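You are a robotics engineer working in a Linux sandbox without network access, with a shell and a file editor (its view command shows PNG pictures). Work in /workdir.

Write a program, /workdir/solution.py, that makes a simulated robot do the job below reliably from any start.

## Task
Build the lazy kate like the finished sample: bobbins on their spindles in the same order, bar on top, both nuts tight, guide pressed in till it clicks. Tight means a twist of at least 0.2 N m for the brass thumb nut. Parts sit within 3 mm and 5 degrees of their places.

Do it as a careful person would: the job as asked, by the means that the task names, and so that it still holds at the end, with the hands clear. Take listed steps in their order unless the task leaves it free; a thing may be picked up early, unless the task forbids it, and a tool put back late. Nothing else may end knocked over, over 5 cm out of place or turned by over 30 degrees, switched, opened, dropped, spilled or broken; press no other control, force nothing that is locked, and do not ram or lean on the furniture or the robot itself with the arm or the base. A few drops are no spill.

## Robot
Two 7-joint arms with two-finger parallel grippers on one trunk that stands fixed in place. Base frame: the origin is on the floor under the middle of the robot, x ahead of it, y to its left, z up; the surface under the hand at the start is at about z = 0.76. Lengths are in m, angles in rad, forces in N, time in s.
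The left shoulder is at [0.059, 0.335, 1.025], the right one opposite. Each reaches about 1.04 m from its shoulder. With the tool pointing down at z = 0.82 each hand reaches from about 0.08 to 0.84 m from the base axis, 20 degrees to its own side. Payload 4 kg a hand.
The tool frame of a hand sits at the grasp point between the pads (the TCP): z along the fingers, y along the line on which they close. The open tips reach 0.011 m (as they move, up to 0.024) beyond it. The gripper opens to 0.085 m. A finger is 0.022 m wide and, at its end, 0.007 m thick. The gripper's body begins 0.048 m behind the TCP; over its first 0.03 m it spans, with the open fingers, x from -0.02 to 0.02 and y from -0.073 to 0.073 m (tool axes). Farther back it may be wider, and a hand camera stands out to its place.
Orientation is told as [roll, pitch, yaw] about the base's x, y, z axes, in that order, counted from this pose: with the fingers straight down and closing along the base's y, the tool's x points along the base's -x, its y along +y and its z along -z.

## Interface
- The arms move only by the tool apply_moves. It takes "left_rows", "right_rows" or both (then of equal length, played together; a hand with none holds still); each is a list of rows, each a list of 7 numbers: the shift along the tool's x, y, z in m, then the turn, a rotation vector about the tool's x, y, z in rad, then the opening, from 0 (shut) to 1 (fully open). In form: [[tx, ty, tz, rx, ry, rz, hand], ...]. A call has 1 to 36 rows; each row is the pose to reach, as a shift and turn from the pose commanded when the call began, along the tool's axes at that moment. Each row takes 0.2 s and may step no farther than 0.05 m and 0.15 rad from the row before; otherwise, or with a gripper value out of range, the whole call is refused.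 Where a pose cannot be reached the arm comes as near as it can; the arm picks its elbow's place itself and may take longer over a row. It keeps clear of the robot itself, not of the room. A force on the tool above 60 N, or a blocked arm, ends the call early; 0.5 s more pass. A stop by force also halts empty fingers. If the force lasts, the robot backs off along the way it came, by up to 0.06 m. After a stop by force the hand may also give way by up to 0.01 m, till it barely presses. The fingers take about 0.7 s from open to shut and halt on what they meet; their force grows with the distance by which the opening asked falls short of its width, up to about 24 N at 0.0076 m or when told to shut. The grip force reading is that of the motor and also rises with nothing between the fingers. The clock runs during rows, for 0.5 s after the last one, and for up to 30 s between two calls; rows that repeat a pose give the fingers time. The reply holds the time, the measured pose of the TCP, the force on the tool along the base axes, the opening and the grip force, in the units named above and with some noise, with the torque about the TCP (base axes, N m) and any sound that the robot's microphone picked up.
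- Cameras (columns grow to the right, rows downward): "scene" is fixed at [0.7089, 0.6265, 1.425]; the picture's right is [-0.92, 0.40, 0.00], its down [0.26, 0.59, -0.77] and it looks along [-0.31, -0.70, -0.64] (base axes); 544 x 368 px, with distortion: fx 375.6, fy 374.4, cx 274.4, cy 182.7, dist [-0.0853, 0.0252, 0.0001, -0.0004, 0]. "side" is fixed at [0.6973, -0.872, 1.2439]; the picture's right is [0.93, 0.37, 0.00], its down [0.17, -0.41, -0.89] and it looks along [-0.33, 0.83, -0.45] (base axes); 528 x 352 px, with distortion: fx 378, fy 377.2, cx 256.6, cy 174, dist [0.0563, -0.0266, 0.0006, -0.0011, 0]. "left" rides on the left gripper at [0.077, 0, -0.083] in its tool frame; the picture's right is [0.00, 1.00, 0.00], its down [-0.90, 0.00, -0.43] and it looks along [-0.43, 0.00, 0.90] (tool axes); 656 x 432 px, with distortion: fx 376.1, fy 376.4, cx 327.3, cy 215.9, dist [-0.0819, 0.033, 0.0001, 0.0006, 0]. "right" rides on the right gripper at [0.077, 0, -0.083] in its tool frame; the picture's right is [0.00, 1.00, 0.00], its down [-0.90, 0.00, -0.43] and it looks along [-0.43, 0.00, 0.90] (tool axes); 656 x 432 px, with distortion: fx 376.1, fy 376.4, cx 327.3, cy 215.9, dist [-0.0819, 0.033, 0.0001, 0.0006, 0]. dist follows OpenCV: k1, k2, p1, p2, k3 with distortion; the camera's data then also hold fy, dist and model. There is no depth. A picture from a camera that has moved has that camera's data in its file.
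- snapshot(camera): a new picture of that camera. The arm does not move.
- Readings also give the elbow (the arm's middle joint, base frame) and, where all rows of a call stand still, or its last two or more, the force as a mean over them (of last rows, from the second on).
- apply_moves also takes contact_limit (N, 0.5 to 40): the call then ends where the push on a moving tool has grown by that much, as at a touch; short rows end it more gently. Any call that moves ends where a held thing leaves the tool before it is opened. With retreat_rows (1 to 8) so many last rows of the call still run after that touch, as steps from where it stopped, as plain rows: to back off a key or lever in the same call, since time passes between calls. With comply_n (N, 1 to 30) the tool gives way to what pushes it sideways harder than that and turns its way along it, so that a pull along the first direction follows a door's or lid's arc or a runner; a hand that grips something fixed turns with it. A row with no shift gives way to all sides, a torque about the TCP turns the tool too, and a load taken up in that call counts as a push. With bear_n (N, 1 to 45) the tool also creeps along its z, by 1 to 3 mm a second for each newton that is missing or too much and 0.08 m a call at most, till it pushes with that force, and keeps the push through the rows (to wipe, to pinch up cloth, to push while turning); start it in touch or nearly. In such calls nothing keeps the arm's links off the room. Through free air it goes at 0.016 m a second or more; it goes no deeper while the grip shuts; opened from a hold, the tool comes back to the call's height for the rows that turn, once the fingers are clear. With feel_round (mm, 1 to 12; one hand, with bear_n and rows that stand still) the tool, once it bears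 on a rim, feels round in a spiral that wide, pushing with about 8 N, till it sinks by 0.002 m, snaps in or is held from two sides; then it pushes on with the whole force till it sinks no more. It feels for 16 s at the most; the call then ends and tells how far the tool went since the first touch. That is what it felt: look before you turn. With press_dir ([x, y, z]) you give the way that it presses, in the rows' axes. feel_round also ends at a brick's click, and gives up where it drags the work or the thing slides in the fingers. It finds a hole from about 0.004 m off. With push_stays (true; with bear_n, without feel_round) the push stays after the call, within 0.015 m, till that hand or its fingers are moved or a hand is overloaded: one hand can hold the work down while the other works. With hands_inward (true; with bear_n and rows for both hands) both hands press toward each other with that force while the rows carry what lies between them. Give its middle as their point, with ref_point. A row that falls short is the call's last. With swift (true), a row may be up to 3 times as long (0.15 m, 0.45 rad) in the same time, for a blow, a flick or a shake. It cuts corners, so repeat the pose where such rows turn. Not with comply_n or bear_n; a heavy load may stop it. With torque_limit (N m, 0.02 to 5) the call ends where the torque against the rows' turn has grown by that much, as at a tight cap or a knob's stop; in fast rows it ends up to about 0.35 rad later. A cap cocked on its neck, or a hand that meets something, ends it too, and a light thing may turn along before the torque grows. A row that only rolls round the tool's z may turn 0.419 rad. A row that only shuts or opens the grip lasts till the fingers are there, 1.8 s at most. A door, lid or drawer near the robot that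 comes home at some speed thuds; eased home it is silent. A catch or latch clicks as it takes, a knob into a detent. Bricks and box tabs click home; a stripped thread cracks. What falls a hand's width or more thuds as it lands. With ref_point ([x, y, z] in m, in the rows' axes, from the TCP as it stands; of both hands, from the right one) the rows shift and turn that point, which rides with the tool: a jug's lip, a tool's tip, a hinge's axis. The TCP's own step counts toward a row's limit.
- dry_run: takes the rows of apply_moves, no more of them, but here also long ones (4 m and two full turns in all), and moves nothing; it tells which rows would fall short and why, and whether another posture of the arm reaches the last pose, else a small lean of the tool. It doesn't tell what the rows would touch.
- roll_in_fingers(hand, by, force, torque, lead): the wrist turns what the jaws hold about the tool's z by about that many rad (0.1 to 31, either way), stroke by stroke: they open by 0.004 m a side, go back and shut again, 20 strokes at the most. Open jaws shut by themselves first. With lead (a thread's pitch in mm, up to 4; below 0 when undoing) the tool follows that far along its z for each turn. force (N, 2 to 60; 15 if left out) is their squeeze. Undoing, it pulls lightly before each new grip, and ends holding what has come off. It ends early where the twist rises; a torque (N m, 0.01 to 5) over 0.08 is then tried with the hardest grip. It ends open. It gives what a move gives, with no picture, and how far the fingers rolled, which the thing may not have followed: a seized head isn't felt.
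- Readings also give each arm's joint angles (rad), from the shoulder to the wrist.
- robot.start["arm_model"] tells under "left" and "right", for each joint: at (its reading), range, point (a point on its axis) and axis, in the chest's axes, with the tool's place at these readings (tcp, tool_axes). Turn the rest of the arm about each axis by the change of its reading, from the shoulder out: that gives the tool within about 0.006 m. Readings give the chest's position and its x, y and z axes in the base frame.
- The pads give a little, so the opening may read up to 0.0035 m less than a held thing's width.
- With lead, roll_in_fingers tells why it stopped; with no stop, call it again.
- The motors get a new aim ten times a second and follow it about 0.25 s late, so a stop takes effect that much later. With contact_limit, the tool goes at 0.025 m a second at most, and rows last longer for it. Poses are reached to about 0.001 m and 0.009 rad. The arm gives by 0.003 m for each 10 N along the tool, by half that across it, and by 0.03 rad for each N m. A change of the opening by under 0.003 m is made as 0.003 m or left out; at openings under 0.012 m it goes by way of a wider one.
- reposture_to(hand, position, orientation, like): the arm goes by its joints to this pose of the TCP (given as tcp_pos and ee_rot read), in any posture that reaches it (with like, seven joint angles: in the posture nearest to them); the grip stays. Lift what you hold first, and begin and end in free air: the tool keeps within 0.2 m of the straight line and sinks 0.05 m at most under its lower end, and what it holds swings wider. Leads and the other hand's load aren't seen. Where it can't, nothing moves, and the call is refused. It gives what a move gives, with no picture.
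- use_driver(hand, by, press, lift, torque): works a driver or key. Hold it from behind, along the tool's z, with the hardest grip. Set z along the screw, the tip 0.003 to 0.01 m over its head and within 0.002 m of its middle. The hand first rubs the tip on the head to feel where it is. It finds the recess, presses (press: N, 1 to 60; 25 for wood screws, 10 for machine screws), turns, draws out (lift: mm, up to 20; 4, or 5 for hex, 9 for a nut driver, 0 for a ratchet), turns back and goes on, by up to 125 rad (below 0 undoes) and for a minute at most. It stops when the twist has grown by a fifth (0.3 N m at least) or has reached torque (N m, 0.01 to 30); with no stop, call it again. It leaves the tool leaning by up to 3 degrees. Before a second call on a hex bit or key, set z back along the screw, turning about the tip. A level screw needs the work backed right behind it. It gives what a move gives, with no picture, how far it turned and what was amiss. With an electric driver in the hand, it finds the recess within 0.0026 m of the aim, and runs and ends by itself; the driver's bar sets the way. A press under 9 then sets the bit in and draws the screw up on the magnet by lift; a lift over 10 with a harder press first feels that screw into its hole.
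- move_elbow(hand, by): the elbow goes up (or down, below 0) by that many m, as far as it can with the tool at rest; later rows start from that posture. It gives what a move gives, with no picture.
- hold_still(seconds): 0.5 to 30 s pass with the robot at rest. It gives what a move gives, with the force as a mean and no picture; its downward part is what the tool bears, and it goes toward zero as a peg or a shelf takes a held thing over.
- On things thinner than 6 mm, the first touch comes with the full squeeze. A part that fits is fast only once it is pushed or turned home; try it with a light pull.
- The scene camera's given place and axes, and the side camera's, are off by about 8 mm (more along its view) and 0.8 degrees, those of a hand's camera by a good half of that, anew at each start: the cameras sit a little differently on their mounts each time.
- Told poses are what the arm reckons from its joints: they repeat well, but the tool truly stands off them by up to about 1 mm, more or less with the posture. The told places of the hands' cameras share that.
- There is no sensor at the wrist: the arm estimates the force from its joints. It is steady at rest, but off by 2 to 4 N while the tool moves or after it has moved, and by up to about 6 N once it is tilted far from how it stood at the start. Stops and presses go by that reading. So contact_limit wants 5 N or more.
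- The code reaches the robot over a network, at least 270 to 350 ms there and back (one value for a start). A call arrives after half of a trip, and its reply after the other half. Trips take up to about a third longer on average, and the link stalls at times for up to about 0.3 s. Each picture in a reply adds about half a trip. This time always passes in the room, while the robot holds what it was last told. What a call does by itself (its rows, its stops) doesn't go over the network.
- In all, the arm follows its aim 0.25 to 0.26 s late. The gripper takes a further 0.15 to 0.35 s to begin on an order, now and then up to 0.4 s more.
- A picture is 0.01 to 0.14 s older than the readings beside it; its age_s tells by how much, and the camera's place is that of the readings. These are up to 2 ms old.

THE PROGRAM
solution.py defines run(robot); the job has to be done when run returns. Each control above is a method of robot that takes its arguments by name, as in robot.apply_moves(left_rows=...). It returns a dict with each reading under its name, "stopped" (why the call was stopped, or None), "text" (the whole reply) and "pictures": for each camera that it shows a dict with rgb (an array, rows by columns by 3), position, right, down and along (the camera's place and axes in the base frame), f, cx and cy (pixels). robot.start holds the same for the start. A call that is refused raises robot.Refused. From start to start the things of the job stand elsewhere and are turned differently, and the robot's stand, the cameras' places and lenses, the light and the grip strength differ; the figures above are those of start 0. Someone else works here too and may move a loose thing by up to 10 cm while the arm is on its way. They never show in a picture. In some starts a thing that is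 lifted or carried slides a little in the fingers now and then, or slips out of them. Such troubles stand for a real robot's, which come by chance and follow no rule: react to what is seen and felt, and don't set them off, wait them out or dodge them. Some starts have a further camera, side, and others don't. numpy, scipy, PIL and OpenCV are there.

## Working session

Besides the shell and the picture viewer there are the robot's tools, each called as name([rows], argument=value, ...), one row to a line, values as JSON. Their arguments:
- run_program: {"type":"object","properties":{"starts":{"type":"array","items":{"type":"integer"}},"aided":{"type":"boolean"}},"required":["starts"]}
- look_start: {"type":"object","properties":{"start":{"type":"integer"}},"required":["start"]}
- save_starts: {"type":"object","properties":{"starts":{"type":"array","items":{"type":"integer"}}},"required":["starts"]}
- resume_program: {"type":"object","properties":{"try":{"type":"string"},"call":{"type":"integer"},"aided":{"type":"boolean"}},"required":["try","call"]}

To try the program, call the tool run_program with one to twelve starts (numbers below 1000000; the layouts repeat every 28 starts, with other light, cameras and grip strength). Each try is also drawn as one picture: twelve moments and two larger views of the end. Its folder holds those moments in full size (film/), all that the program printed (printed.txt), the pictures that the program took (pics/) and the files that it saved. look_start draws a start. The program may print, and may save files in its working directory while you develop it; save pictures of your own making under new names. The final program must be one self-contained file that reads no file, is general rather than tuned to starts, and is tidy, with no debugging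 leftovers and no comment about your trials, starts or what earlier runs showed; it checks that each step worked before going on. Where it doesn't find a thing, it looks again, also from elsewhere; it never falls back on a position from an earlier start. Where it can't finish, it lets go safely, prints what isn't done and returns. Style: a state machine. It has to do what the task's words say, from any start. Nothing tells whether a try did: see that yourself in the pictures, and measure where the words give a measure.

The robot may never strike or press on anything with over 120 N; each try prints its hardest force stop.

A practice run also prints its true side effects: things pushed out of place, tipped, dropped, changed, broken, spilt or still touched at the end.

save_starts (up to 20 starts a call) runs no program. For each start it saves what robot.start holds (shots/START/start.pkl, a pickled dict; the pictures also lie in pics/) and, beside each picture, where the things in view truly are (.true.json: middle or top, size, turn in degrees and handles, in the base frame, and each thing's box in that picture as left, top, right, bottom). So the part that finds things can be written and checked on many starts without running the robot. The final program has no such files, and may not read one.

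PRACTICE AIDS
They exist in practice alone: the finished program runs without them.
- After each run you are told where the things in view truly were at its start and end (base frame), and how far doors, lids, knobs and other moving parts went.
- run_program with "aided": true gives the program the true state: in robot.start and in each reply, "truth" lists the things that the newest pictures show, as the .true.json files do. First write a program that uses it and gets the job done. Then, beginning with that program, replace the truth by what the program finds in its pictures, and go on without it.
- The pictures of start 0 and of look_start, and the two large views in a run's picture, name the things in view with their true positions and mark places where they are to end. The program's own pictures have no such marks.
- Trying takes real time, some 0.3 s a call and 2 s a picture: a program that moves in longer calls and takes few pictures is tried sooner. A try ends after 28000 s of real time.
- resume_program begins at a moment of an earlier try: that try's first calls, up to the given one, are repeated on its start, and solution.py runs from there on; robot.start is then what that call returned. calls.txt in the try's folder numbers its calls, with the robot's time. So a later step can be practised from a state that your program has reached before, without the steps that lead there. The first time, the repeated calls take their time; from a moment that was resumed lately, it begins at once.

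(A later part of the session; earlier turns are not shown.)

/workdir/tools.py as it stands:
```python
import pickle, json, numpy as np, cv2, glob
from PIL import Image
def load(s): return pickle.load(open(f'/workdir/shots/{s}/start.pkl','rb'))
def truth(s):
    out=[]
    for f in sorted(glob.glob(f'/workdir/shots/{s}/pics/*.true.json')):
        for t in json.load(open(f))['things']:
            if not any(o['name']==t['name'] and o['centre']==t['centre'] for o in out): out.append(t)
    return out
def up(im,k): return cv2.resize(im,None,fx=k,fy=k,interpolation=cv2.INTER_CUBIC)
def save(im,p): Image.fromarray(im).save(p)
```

View /workdir/tmp/m0.png

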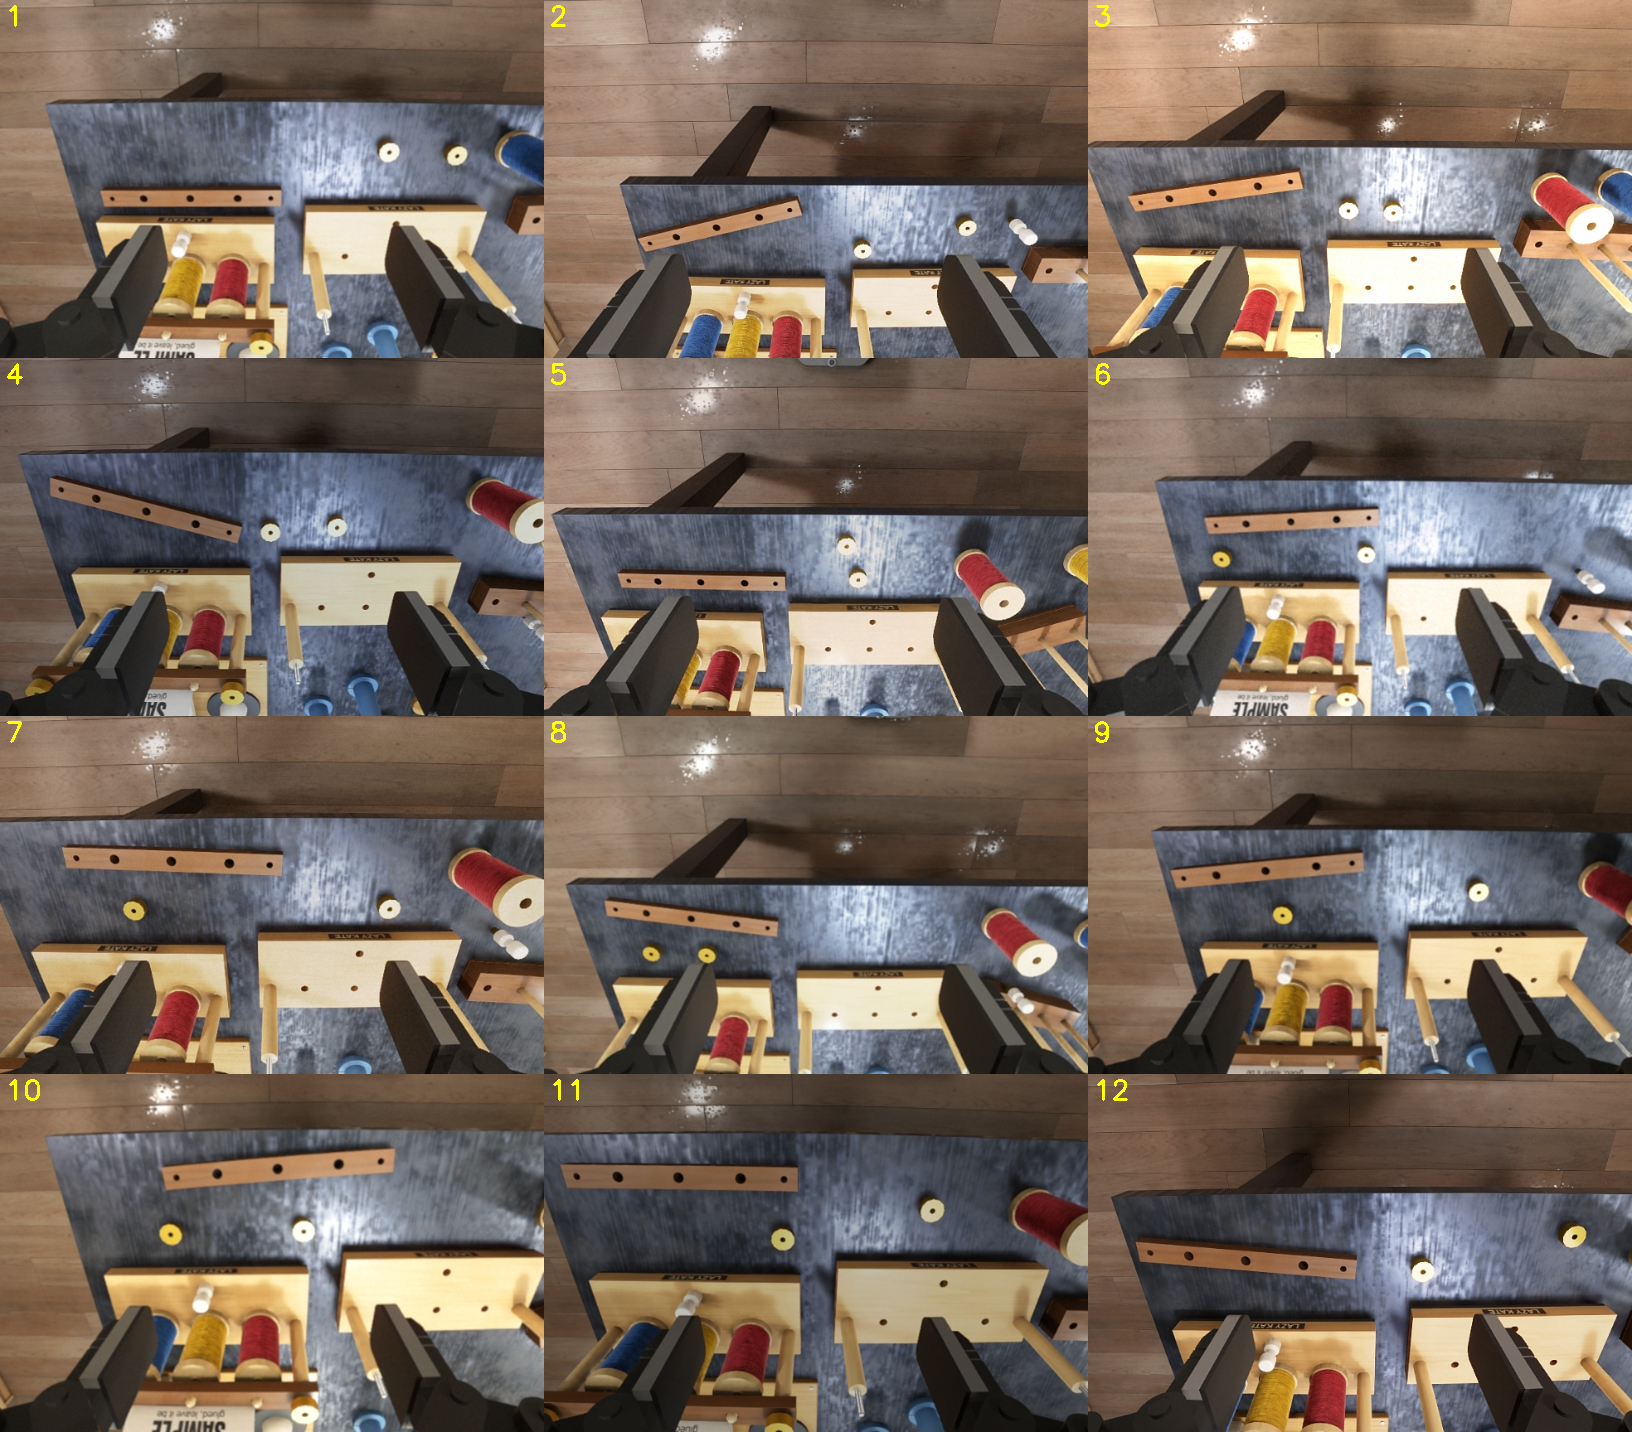

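View /workdir/tmp/m1.png

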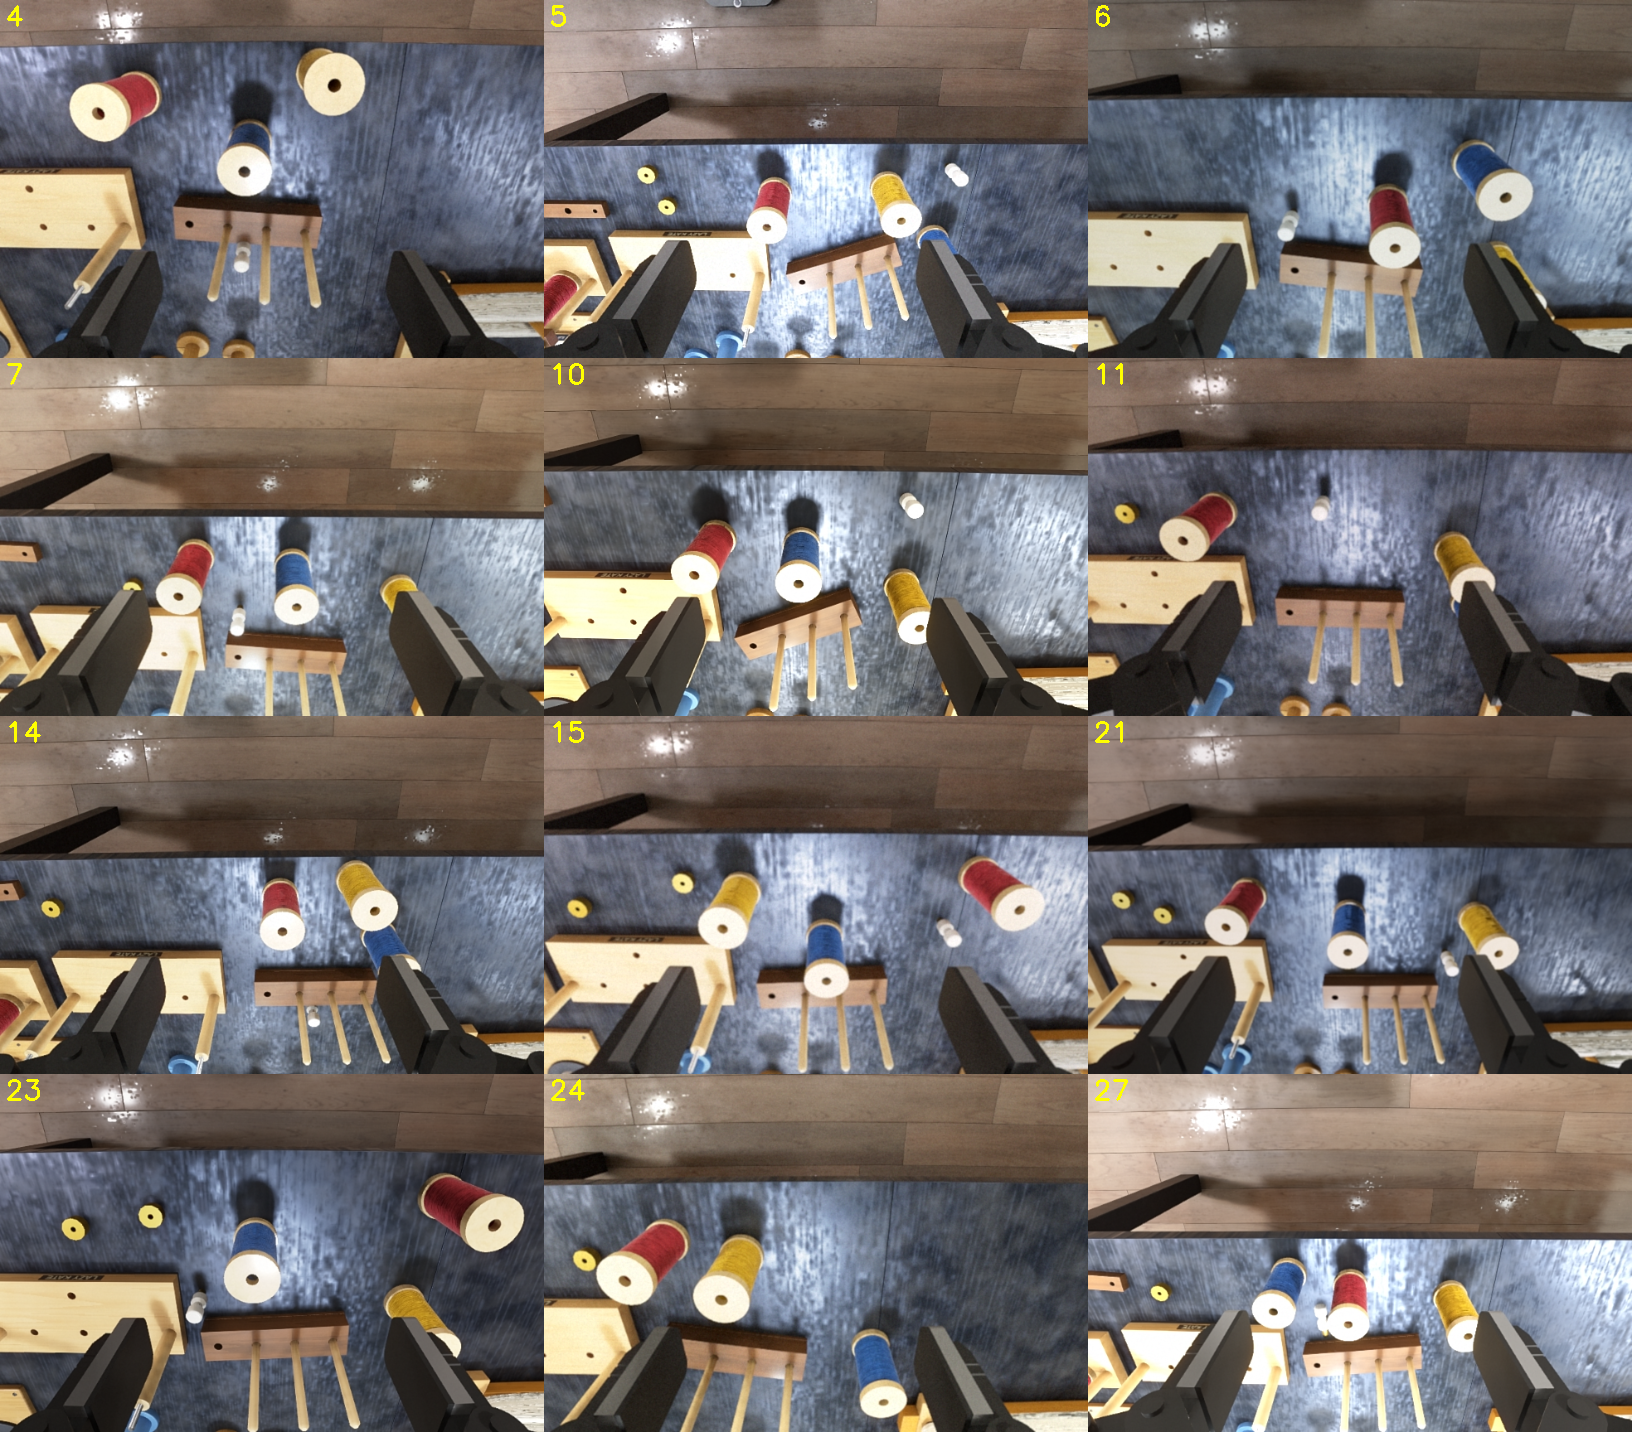

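```bash
cd /workdir; mkdir -p dev; cat > dev/base0.py <<'E'
import numpy as np, cv2, pickle, time
from scipy.spatial.transform import Rotation as Rot
R0=np.diag([-1.,1,-1])
def rpy(r=0,p=0,y=0): return Rot.from_euler('xyz',[r,p,y]).as_matrix()@R0
class Bot:
    def __init__(s,robot):
        s.r=robot; s.last=robot.start; s.g={h:min(1,max(0,robot.start[h+'_gripper_width']/0.085)) for h in('left','right')}; s.n=0; s.log=[]
    def pose(s,h): return np.array(s.last[h+'_tcp_pos']), rpy(*s.last[h+'_ee_rot'])
    def rows(s,h,p,R,g=None,step=0.04,astep=0.13,n=None):
        p0,Ra=s.pose(h); R=Ra if R is None else R
        d=Ra.T@(np.array(p)-p0); w=Rot.from_matrix(Ra.T@R).as_rotvec()
        n=n or max(1,int(np.ceil(max(np.linalg.norm(d)/step,np.linalg.norm(w)/astep))))
        if g is not None: s.g[h]=g
        return [[*(d*k/n),*(w*k/n),s.g[h]] for k in range(1,n+1)]
    def go(s,h,p,R=None,g=None,step=0.04,hold=0,**kw):
        rows=s.rows(h,p,R,g,step); rows+= [rows[-1]]*hold
        t=time.time()
        s.last=s.r.apply_moves(**{h+'_rows':[[float(x) for x in r] for r in rows]},**kw)
        s.say(h,'go',np.round(p,4),round(time.time()-t,2))
        return s.last
    def say(s,h,*a):
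        L=s.last
        print(h,*a,'| t',L['t'],L[h+'_tcp_pos'],L[h+'_ee_rot'],'F',L[h+'_contact_force'],'M',L[h+'_moment'],'w',L[h+'_gripper_width'],L[h+'_grasp_force'],L['stopped'],list(L.get('pictures',{})))
    def snap(s,cam,name=''):
        t=time.time()
        o=s.r.snapshot(camera=cam)
        pic=dict(o['pictures'][cam])
        if 't' in o: s.last=o
        pickle.dump(dict(pic=pic,cam=cam,read={k:v for k,v in s.last.items() if k!='pictures'}),open(f'snap{s.n:03d}_{cam}_{name}.pkl','wb')); s.n+=1
        print('snap',cam,name,round(time.time()-t,2),pic['age_s'])
        return o
E
cat dev/base0.py > solution.py; cat >> solution.py <<'E'
def run(robot):
    b=Bot(robot)
    print(dir(robot))
    o=b.go('right',[0.58,-0.06,1.02],rpy()); print(o['text']); print(o.keys())
    o=b.snap('right','base'); print(o['text']); print(o.keys())
    b.go('right',[0.58,-0.06,1.02],rpy()); 
    b.go('right',[0.60,-0.06,0.96],rpy()); b.snap('right','base2')
    b.go('right',[0.52,-0.06,0.96],rpy(0,-0.5,0)); b.snap('right','base3')
    b.go('right',[0.47,-0.06,0.90],rpy(0,-0.8,0)); b.snap('right','base4')
    b.go('right',[0.47,-0.365,0.90],rpy(0,-0.8,0)); b.snap('right','sample')
    b.go('right',[0.52,-0.365,0.86],rpy(0,-0.8,0)); b.snap('right','sample2')
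    b.go('right',[0.52,-0.365,0.95],rpy(0,-0.8,0)); b.snap('right','sample3')
    b.go('right',[0.52,-0.35,0.92],rpy()); b.snap('right','bar')
    b.go('right',[0.47,-0.178,0.80],rpy(0,-0.6,0)); b.snap('right','nut')
    b.go('right',[0.45,-0.1,1.0],rpy(0,0,0));
    b.go('left',[0.60,0.23,0.98],rpy()); b.snap('left','stand')
    b.go('left',[0.56,0.15,0.98],rpy(0,0,0.7)); 
    b.go('left',[0.56,0.17,0.91],rpy(0,-0.2,0.7)); b.snap('left','guide')
E
```

```text
(no output)
```

run_program(starts=[0], aided=true)

```text
start 0: the program ran to its end; ended at 35 s after 25 calls; force stops 0; side effects: none; picture: runs/003_start0/film.png
truly, at the start (base frame, m): wooden spindle middle [0.628, 0.303, 0.84], turned -73.0 degrees; red bobbin middle [0.496, 0.077, 0.809], turned 10.0 degrees; wooden spindle middle [0.642, 0.255, 0.84], turned -73.0 degrees; yellow bobbin middle [0.484, 0.208, 0.809], turned -56.0 degrees; wooden spindle middle [0.657, 0.207, 0.84], turned -73.0 degrees; blue bobbin middle [0.468, 0.305, 0.809], turned -171.0 degrees; top bar middle [0.484, -0.348, 0.767], turned -90.0 degrees; brass thumb nut middle [0.513, -0.178, 0.768], turned -10.0 degrees; brass thumb nut middle [0.462, -0.038, 0.768], turned -155.0 degrees; white thread guide middle [0.564, 0.222, 0.788], turned -47.0 degrees; lazy kate base middle [0.613, -0.06, 0.842], turned -90.0 degrees; finished sample kate middle [0.633, -0.365, 0.854], turned -90.0 degrees; spindle stand middle [0.65, 0.231, 0.776], turned -73.0 degrees
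truly, at the end (base frame, m): wooden spindle middle [0.628, 0.303, 0.84], turned -73.0 degrees; red bobbin middle [0.496, 0.077, 0.809], turned 10.0 degrees; wooden spindle middle [0.642, 0.255, 0.84], turned -73.0 degrees; yellow bobbin middle [0.484, 0.208, 0.809], turned -56.0 degrees; wooden spindle middle [0.657, 0.207, 0.84], turned -73.0 degrees; blue bobbin middle [0.468, 0.305, 0.809], turned -171.0 degrees; top bar middle [0.484, -0.348, 0.767], turned -90.0 degrees; brass thumb nut middle [0.513, -0.178, 0.768], turned -10.0 degrees; brass thumb nut middle [0.462, -0.038, 0.768], turned -155.0 degrees; white thread guide middle [0.564, 0.222, 0.788], turned -47.0 degrees; spindle stand middle [0.65, 0.231, 0.776], turned -73.0 degrees; lazy kate base middle [0.613, -0.06, 0.842], turned -90.0 degrees; empty spool middle [0.9, 0.11, 0.811], turned -90.0 degrees; ball winder core middle [0.84, -0.03, 0.807], turned -90.0 degrees; empty spool middle [0.92, 0.19, 0.811], turned -90.0 degrees; finished sample kate middle [0.633, -0.365, 0.854], turned -90.0 degrees
truly, parts that move: ball winder crank turns from 0 (shut) to 360 (open) degrees: 0 at the start, 0 to 0 on the way, 0 at the end; ball winder chuck turns from 0 (shut) to 360 (open) degrees: 0 at the start, 0 to 0 on the way, 0 at the end
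t_joint angles', 'right_elbow', "right joints allow a turn about the tool's z of", 'chest position', 'chest axes', 'truth', 'pictures'])
snap right base 0.87 0.042
taken
dict_keys(['stopped', 'text', 'taken', 'truth', 'pictures'])
right go [ 0.58 -0.06  1.02] 0.48 | t 3.3 [0.58, -0.0601, 1.0208] [0.002, 0.0, 0.0] F [-0.2, 0.2, -1.5] M [-0.06, -0.01, -0.03] w 0.0852 0.2 None []
right go [ 0.6  -0.06  0.96] 0.54 | t 4.7 [0.5998, -0.0603, 0.9604] [-0.005, -0.003, 0.0] F [-0.1, 1.0, -0.6] M [0.07, -0.16, 0.01] w 0.0852 0.0 None []
snap right base2 0.75 0.029
right go [ 0.52 -0.06  0.96] 0.95 | t 6.9 [0.5205, -0.0598, 0.9597] [0.0, -0.499, -0.004] F [0.4, 0.5, -0.2] M [0.04, 0.04, -0.08] w 0.0852 0.0 None []
snap right base3 1.14 0.046
right go [ 0.47 -0.06  0.9 ] 1.06 | t 9.8 [0.4696, -0.0602, 0.8999] [0.0, -0.801, 0.005] F [-2.2, 1.2, 0.7] M [-0.08, -0.36, -0.17] w 0.0852 0.1 None []
snap right base4 1.08 0.026
right go [ 0.47  -0.365  0.9  ] 2.22 | t 14.6 [0.4699, -0.2163, 0.8996] [0.0, -0.801, 0.005] F [-0.8, 1.3, -0.6] M [-0.13, -0.28, -0.24] w 0.0852 0.1 None []
snap right sample 0.81 0.024
right go [ 0.52  -0.365  0.86 ] 1.19 | t 17.4 [0.4775, -0.2349, 0.8944] [0.0, -0.792, 0.0] F [0.4, 2.4, -0.7] M [-0.3, -0.11, -0.25] w 0.0852 0.1 None []
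snap right sample2 1.02 0.021
right go [ 0.52  -0.365  0.95 ] 0.96 | t 19.7 [0.5192, -0.366, 0.9513] [0.002, -0.803, 0.002] F [-1.2, 1.4, -1.2] M [-0.22, -0.28, -0.3] w 0.0852 0.0 None []
snap right sample3 0.9 0.014
right go [ 0.52 -0.35  0.92] 1.1 | t 22.5 [0.521, -0.3492, 0.9196] [-0.002, -0.003, -0.004] F [-0.6, 2.2, -1.1] M [-0.22, -0.32, 0.01] w 0.0852 0.1 None []
snap right bar 0.94 0.028
right go [ 0.47  -0.178  0.8  ] 1.08 | t 25.4 [0.4693, -0.1777, 0.7999] [0.007, -0.597, -0.009] F [-1.4, 0.4, -0.2] M [0.04, -0.49, -0.01] w 0.0852 0.1 None []
snap right nut 0.74 0.042
right go [ 0.45 -0.1   1.  ] 1.11 | t 28.2 [0.4497, -0.0994, 1.0002] [-0.002, 0.0, 0.01] F [-0.2, 0.2, -1.4] M [-0.06, -0.08, -0.19] w 0.0852 0.1 None []
left go [0.6  0.23 0.98] 1.12 | t 30.2 [0.6001, 0.2298, 0.9796] [0.0, 0.004, 0.0] F [-0.6, -0.3, -0.7] M [-0.1, -0.07, 0.03] w 0.0852 0.1 None []
snap left stand 0.73 0.048
left go [0.56 0.15 0.98] 0.88 | t 32.9 [0.5597, 0.1496, 0.9802] [0.0, -0.003, 0.698] F [0.5, -0.1, -1.2] M [0.07, 0.1, 0.03] w 0.0852 0.0 None []
left go [0.56 0.17 0.91] 0.53 | t 34.1 [0.561, 0.1695, 0.9105] [-0.002, -0.197, 0.705] F [-0.2, -0.4, -0.1] M [0.02, -0.12, -0.01] w 0.0852 0.0 None []
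snap left guide 0.93 0.021
```

```bash
cd /workdir; ls runs/003_start0 runs/003_start0/pics; head -c 4500 runs/003_start0/printed.txt; cat runs/003_start0/calls.txt | cut -c1-200; python3 -c "
from tools import *
fs=sorted(glob.glob('runs/003_start0/snap*.pkl'))
ims=[pickle.load(open(f,'rb'))['pic']['rgb'] for f in fs]
ims+= [ims[0]*0]*(12-len(ims))
save(np.vstack([np.hstack(ims[i*3:i*3+3]) for i in range(4)]),'tmp/m0.png')
"
```

```text
runs/003_start0:
calls.txt
film
film.png
pics
printed.txt
snap000_right_base.pkl
snap001_right_base2.pkl
snap002_right_base3.pkl
snap003_right_base4.pkl
snap004_right_sample.pkl
snap005_right_sample2.pkl
snap006_right_sample3.pkl
snap007_right_bar.pkl
snap008_right_nut.pkl
snap009_left_stand.pkl
snap010_left_guide.pkl
solution.py

runs/003_start0/pics:
000_left.json
000_left.png
000_right.json
000_right.png
000_scene.json
000_scene.png
000_side.json
000_side.png
002_right.json
002_right.png
005_right.json
005_right.png
008_right.json
008_right.png
010_right.json
010_right.png
013_right.json
013_right.png
016_right.json
016_right.png
018_right.json
018_right.png
021_right.json
021_right.png
023_right.json
023_right.png
027_left.json
027_left.png
031_left.json
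031_left.png
['Refused', '__class__', '__delattr__', '__dict__', '__dir__', '__doc__', '__eq__', '__firstlineno__', '__format__', '__ge__', '__getattr__', '__getattribute__', '__getstate__', '__gt__', '__hash__', '__init__', '__init_subclass__', '__le__', '__lt__', '__module__', '__ne__', '__new__', '__reduce__', '__reduce_ex__', '__repr__', '__setattr__', '__sizeof__', '__static_attributes__', '__str__', '__subclasshook__', '__weakref__', '_answer', '_n', 'start']
right go [ 0.58 -0.06  1.02] 0.8 | t 1.7 [0.5804, -0.06, 1.0193] [0.0, 0.003, 0.0] F [-0.1, 0.2, -1.0] M [0.02, 0.01, -0.02] w 0.0852 0.1 None []
t: 1.7
left_tcp_pos: [0.404, 0.2189, 1.1056]
left_ee_rot: [0.0, 0.0, 0.0]
left_contact_force: [-0.1, -0.5, 0.4]
left_moment: [0.0, -0.03, 0.05]
left_gripper_width: 0.0852
left_grasp_force: 0.0
left_joint angles: [-0.161, 0.15, -0.557, 1.529, 0.08, 1.485, 2.745]
left_elbow: [0.1181, 0.3461, 1.441]
right_tcp_pos: [0.5804, -0.06, 1.0193]
right_ee_rot: [0.0, 0.003, 0.0]
right_contact_force: [-0.1, 0.2, -1.0]
right_moment: [0.02, 0.01, -0.02]
right_gripper_width: 0.0852
right_grasp_force: 0.1
right_joint angles: [0.246, 0.773, -0.588, 0.897, 0.394, 1.567, 2.449]
right_elbow: [0.3439, -0.2661, 1.3289]
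right joints allow a turn about the tool's z of: [6.109, -0.698]
chest position: [-0.0, 0.0, 1.025]
chest axes: [[1.0, 0.0, 0.0], [0.0, 1.0, 0.0], [0.0, 0.0, 1.0]]
dict_keys(['stopped', 'text', 't', 'left_tcp_pos', 'left_ee_rot', 'left_contact_force', 'left_moment', 'left_gripper_width', 'left_grasp_force', 'left_joint angles', 'left_elbow', 'right_tcp_pos', 'right_ee_rot', 'right_contact_force', 'right_moment', 'right_gripper_width', 'right_grasp_force', 'right_joint angles', 'right_elbow', "right joints allow a turn about the tool's z of", 'chest position', 'chest axes', 'truth', 'pictures'])
snap right base 0.87 0.042
taken
dict_keys(['stopped', 'text', 'taken', 'truth', 'pictures'])
right go [ 0.58 -0.06  1.02] 0.48 | t 3.3 [0.58, -0.0601, 1.0208] [0.002, 0.0, 0.0] F [-0.2, 0.2, -1.5] M [-0.06, -0.01, -0.03] w 0.0852 0.2 None []
right go [ 0.6  -0.06  0.96] 0.54 | t 4.7 [0.5998, -0.0603, 0.9604] [-0.005, -0.003, 0.0] F [-0.1, 1.0, -0.6] M [0.07, -0.16, 0.01] w 0.0852 0.0 None []
snap right base2 0.75 0.029
right go [ 0.52 -0.06  0.96] 0.95 | t 6.9 [0.5205, -0.0598, 0.9597] [0.0, -0.499, -0.004] F [0.4, 0.5, -0.2] M [0.04, 0.04, -0.08] w 0.0852 0.0 None []
snap right base3 1.14 0.046
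right go [ 0.47 -0.06  0.9 ] 1.06 | t 9.8 [0.4696, -0.0602, 0.8999] [0.0, -0.801, 0.005] F [-2.2, 1.2, 0.7] M [-0.08, -0.36, -0.17] w 0.0852 0.1 None []
snap right base4 1.08 0.026
right go [ 0.47  -0.365  0.9  ] 2.22 | t 14.6 [0.4699, -0.2163, 0.8996] [0.0, -0.801, 0.005] F [-0.8, 1.3, -0.6] M [-0.13, -0.28, -0.24] w 0.0852 0.1 None []
snap right sample 0.81 0.024
right go [ 0.52  -0.365  0.86 ] 1.19 | t 17.4 [0.4775, -0.2349, 0.8944] [0.0, -0.792, 0.0] F [0.4, 2.4, -0.7] M [-0.3, -0.11, -0.25] w 0.0852 0.1 None []
snap right sample2 1.02 0.021
right go [ 0.52  -0.365  0.95 ] 0.96 | t 19.7 [0.5192, -0.366, 0.9513] [0.002, -0.803, 0.002] F [-1.2, 1.4, -1.2] M [-0.22, -0.28, -0.3] w 0.0852 0.0 None []
snap right sample3 0.9 0.014
right go [ 0.52 -0.35  0.92] 1.1 | t 22.5 [0.521, -0.3492, 0.9196] [-0.002, -0.003, -0.004] F [-0.6, 2.2, -1.1] M [-0.22, -0.32, 0.01] w 0.0852 0.1 None []
snap right bar 0.94 0.028
right go [ 0.47  -0.178  0.8  ] 1.08 | t 25.4 [0.4693, -0.1777, 0.7999] [0.007, -0.597, -0.009] F [-1.4, 0.4, -0.2] M [0.04, -0.49, -0.01] w 0.0852 0.1 None []
snap right nut 0.74 0.042
right go [ 0.45 -0.1   1.  ] 1.11 | t 28.2 [0.4497, -0.0994, 1.0002] [-0.002, 0.0, 0.01] F [-0.2, 0.2, -1.4] M [-0.06, -0.08, -0.19] w 0.0852 0.1 None []
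left go [0.6  0.23 0.98] 1.12 | t 30.2 [0.6001, 0.2298, 0.9796] [0.0, 0.004, 0.0] F [-0.6, -0.3, -0.7] M [-0.1, -0.07, 0.03] w 0.0852 0.1 None []
snap left stand 0.73 0.048
left go [0.56 0.15 0.98] 0.88 | t 32.9 [0.5597, 0.1496, 0.9802] [0.0, -0.003, 0.698] F [0.5, -0.1, -1.2] M [0.07, 0.1, 0.03] w 0.0852 0.0 None []
left go [0.56 0.17 0.91] 0.53 | t 34.1 [0.561, 0.1695, 0.9105] [-0.002, -0.197, 0.705] F [-0.2, -0.4, -0.1] M [0.02, -0.12, -0.01] w 0.0852 0.0 None []
snap left guide 0.93 0.021
1 1.7 s apply_moves
2 2.1 s snapshot
3 3.3 s apply_moves
4 4.7 s apply_moves
5 5.0 s snapshot
6 6.9 s apply_moves
7 7.3 s snapshot
8 9.8 s apply_moves
9 10.2 s snapshot
10 14.6 s apply_moves
11 15.0 s snapshot
12 17.4 s apply_moves
13 17.8 s snapshot
14 19.7 s apply_moves
15 20.1 s snapshot
16 22.5 s apply_moves
17 22.9 s snapshot
18 25.4 s apply_moves
19 25.7 s snapshot
20 28.2 s apply_moves
21 30.2 s apply_moves
22 30.6 s snapshot
23 32.9 s apply_moves
24 34.1 s apply_moves
25 34.5 s snapshot
```

View /workdir/tmp/m0.png

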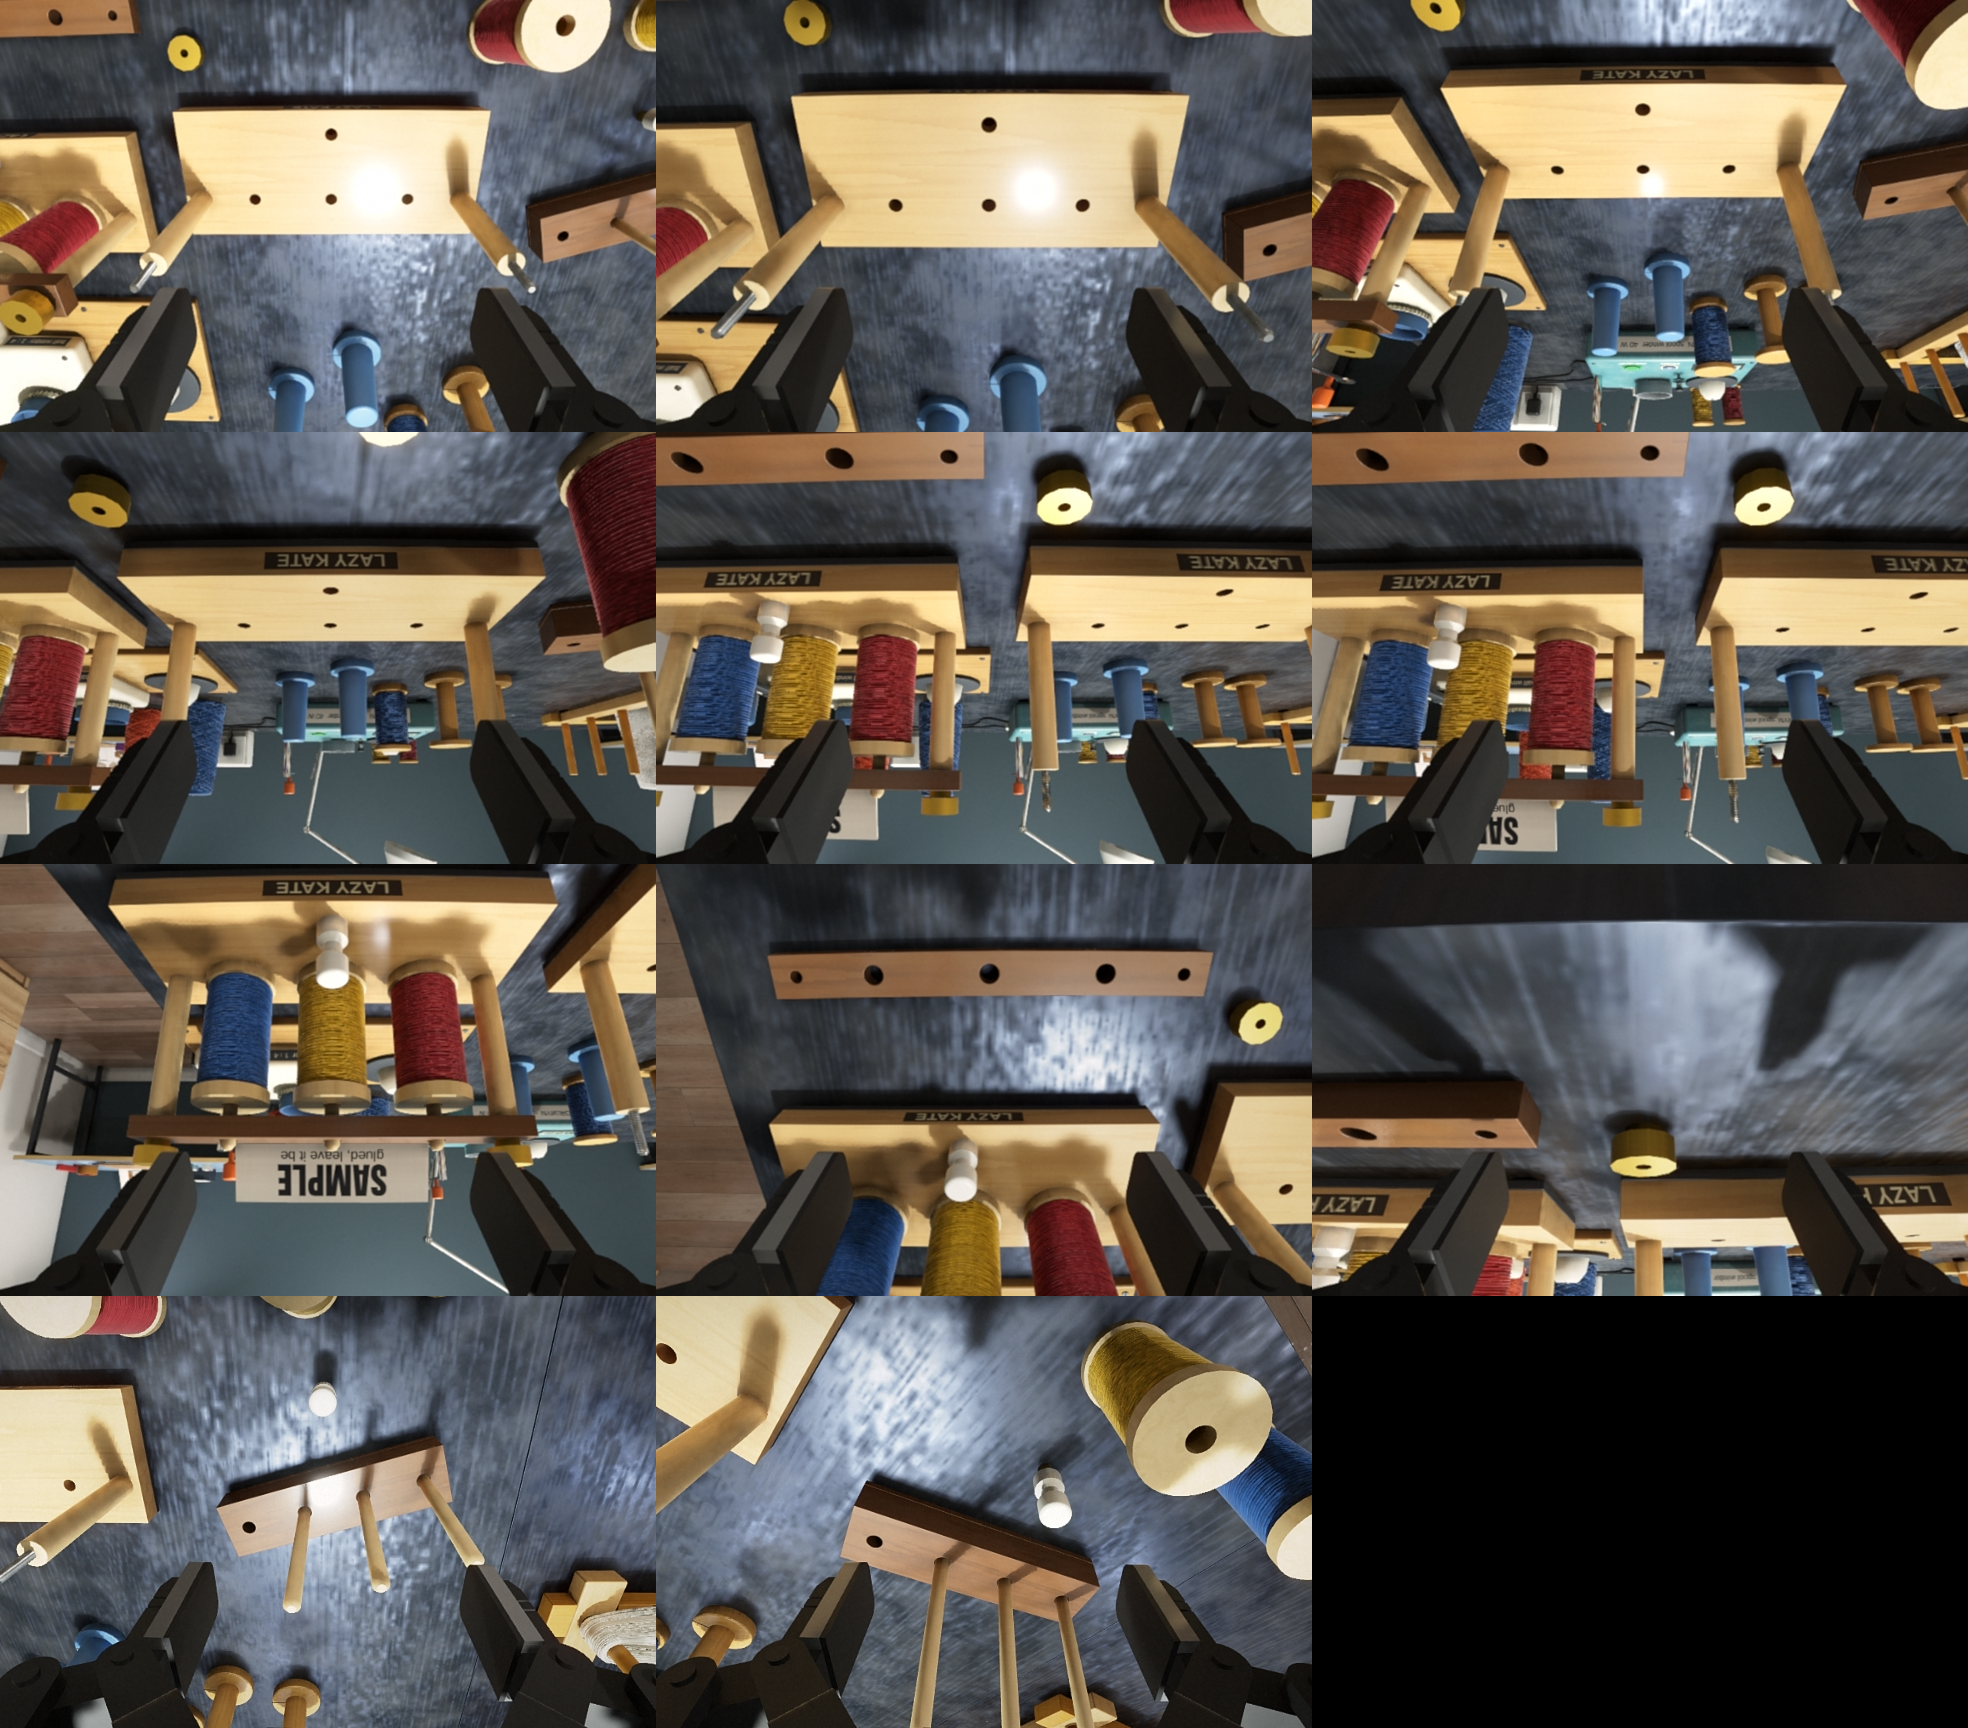

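```bash
cd /workdir; cat > dev/geo.py <<'E'
import sys; sys.path.insert(0,'/workdir')
from tools import *
from scipy.optimize import least_squares
from scipy.spatial.transform import Rotation as Rot
class Cam:
    def __init__(s,pic,d=np.zeros(6)):
        s.pic=pic; s.rgb=pic['rgb']
        R=np.array([pic['right'],pic['down'],pic['along']]).T; u,_,v=np.linalg.svd(R); R=u@v
        s.p=np.array(pic['position'])+R@d[:3]; s.R=R@Rot.from_rotvec(d[3:]).as_matrix()
        s.K=np.array([[pic['f'],0,pic['cx']],[0,pic['fy'],pic['cy']],[0,0,1]]); s.d=np.array(pic['dist'],float)
    def proj(s,P):
        q=(np.asarray(P,float)-s.p)@s.R; x=q[...,0]/q[...,2]; y=q[...,1]/q[...,2]; r=x*x+y*y; k1,k2,p1,p2,k3=s.d
        f=1+r*(k1+r*(k2+r*k3))
        return np.stack([s.K[0,0]*(x*f+2*p1*x*y+p2*(r+2*x*x))+s.K[0,2], s.K[1,1]*(y*f+p1*(r+2*y*y)+2*p2*x*y)+s.K[1,2]],-1)
    def ray(s,uv):
        n=cv2.undistortPointsIter(np.asarray(uv,float).reshape(-1,1,2),s.K,s.d,None,None,(3,30,1e-9)).reshape(-1,2)
        return np.c_[n,np.ones(len(n))]@s.R.T
    def plane(s,uv,z,ax=2):
        r=s.ray(uv); return s.p+r*((z-s.p[ax])/r[:,ax])[:,None]
    def warp(s,o,a,b,na,nb):
        P=np.array(o)+np.arange(na)[None,:,None]*np.array(a)+np.arange(nb)[:,None,None]*np.array(b)
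        uv=s.proj(P).astype(np.float32)
        return cv2.remap(s.rgb,uv[...,0],uv[...,1],cv2.INTER_CUBIC)
def snaps(run): return [pickle.load(open(f,'rb')) for f in sorted(glob.glob(f'/workdir/runs/{run}/snap*.pkl'))]
def cent(rgb,uv,r=12):
    g=rgb[...,0].astype(float); x,y=np.round(uv).astype(int)
    w=g[y-r:y+r+1,x-r:x+r+1]; hi=np.median(np.r_[w[0],w[-1],w[:,0],w[:,-1]]); lo=w.min()
    m=np.clip((hi-w)/(hi-lo)*2-0.5,0,1); yy,xx=np.mgrid[-r:r+1,-r:r+1]
    return np.array([x+(m*xx).sum()/m.sum(),y+(m*yy).sum()/m.sum()]), m.sum()
E
cat > tmp/a.py <<'E'
import sys; sys.path.insert(0,'/workdir/dev')
from geo import *
S=snaps('003_start0')
obs={0:[(255,199),(331,199),(407,199),(331,134)],1:[(240,205),(333,205),(427,205),(333,124)],2:[(245,170),(331,169),(417,169),(331,109)],3:[(244,193),(330,193),(417,193),(331,158)],
4:[(442,193),(524,194),(606,194),(569,160)],5:[(470,197),(556,197),(639,197),(606,163)]}
O={k:np.array([cent(S[k]['pic']['rgb'],u)[0] for u in v]) for k,v in obs.items()}
bar={7:[(140,112),(217,110),(333,109),(449,109),(528,109)]}
def f(x):
    P=np.c_[x[6:14].reshape(4,2),np.full(4,x[14])]
    return np.concatenate([(Cam(S[k]['pic'],x[:6]).proj(P)-v).ravel() for k,v in O.items()]+[x[:3]/0.01*0.1,x[3:6]/0.01*0.1])
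x0=np.r_[np.zeros(6),0.635,-0.125,0.635,-0.06,0.635,0.005,0.58,-0.06,0.78]
r=least_squares(f,x0); print(r.x.round(4), np.abs(r.fun).max(), r.fun.std())
d=r.x[:6]; np.save('tmp/d_right0.npy',d)
c=Cam(S[7]['pic'],d)
print(c.plane([cent(c.rgb,u,14)[0] for u in bar[7]],0.774).round(4))
c=Cam(S[1]['pic'],d); z=r.x[14]
im=c.warp([0.54,-0.21,z],[0,0.0002,0],[0.0002,0,0],1500,750)
for i in range(0,1500,50): im[:12,i]=(0,255,0)
for i in range(0,750,50): im[i,:12]=(0,255,0)
c=Cam(S[7]['pic'],d)
im2=c.warp([0.46,-0.50,0.774],[0,0.0002,0],[0.0002,0,0],1500,250)
save(np.vstack([im,im2]),'tmp/a.png')
c=Cam(S[6]['pic'],d)
im=c.warp([0.633+0.0185,-0.515,0.98],[0,0.0002,0],[0,0,-0.0002],1500,1150)
for i in range(0,1500,50): im[:12,i]=(0,255,0)
for i in range(0,1150,50): im[i,:12]=(0,255,0)
save(im,'tmp/b.png')
E
python3 tmp/a.py
```

```text
[ 1.460e-02  1.000e-03  5.500e-03  5.100e-03 -8.800e-03  7.000e-04
  6.356e-01 -1.130e-01  6.355e-01 -4.510e-02  6.354e-01  2.280e-02
  5.775e-01 -4.500e-02  7.893e-01] 0.33521867529566407 0.10760941036296585
[[ 0.4848 -0.4475  0.774 ]
 [ 0.4846 -0.4005  0.774 ]
 [ 0.4845 -0.3326  0.774 ]
 [ 0.4842 -0.2647  0.774 ]
 [ 0.4841 -0.2178  0.774 ]]
```

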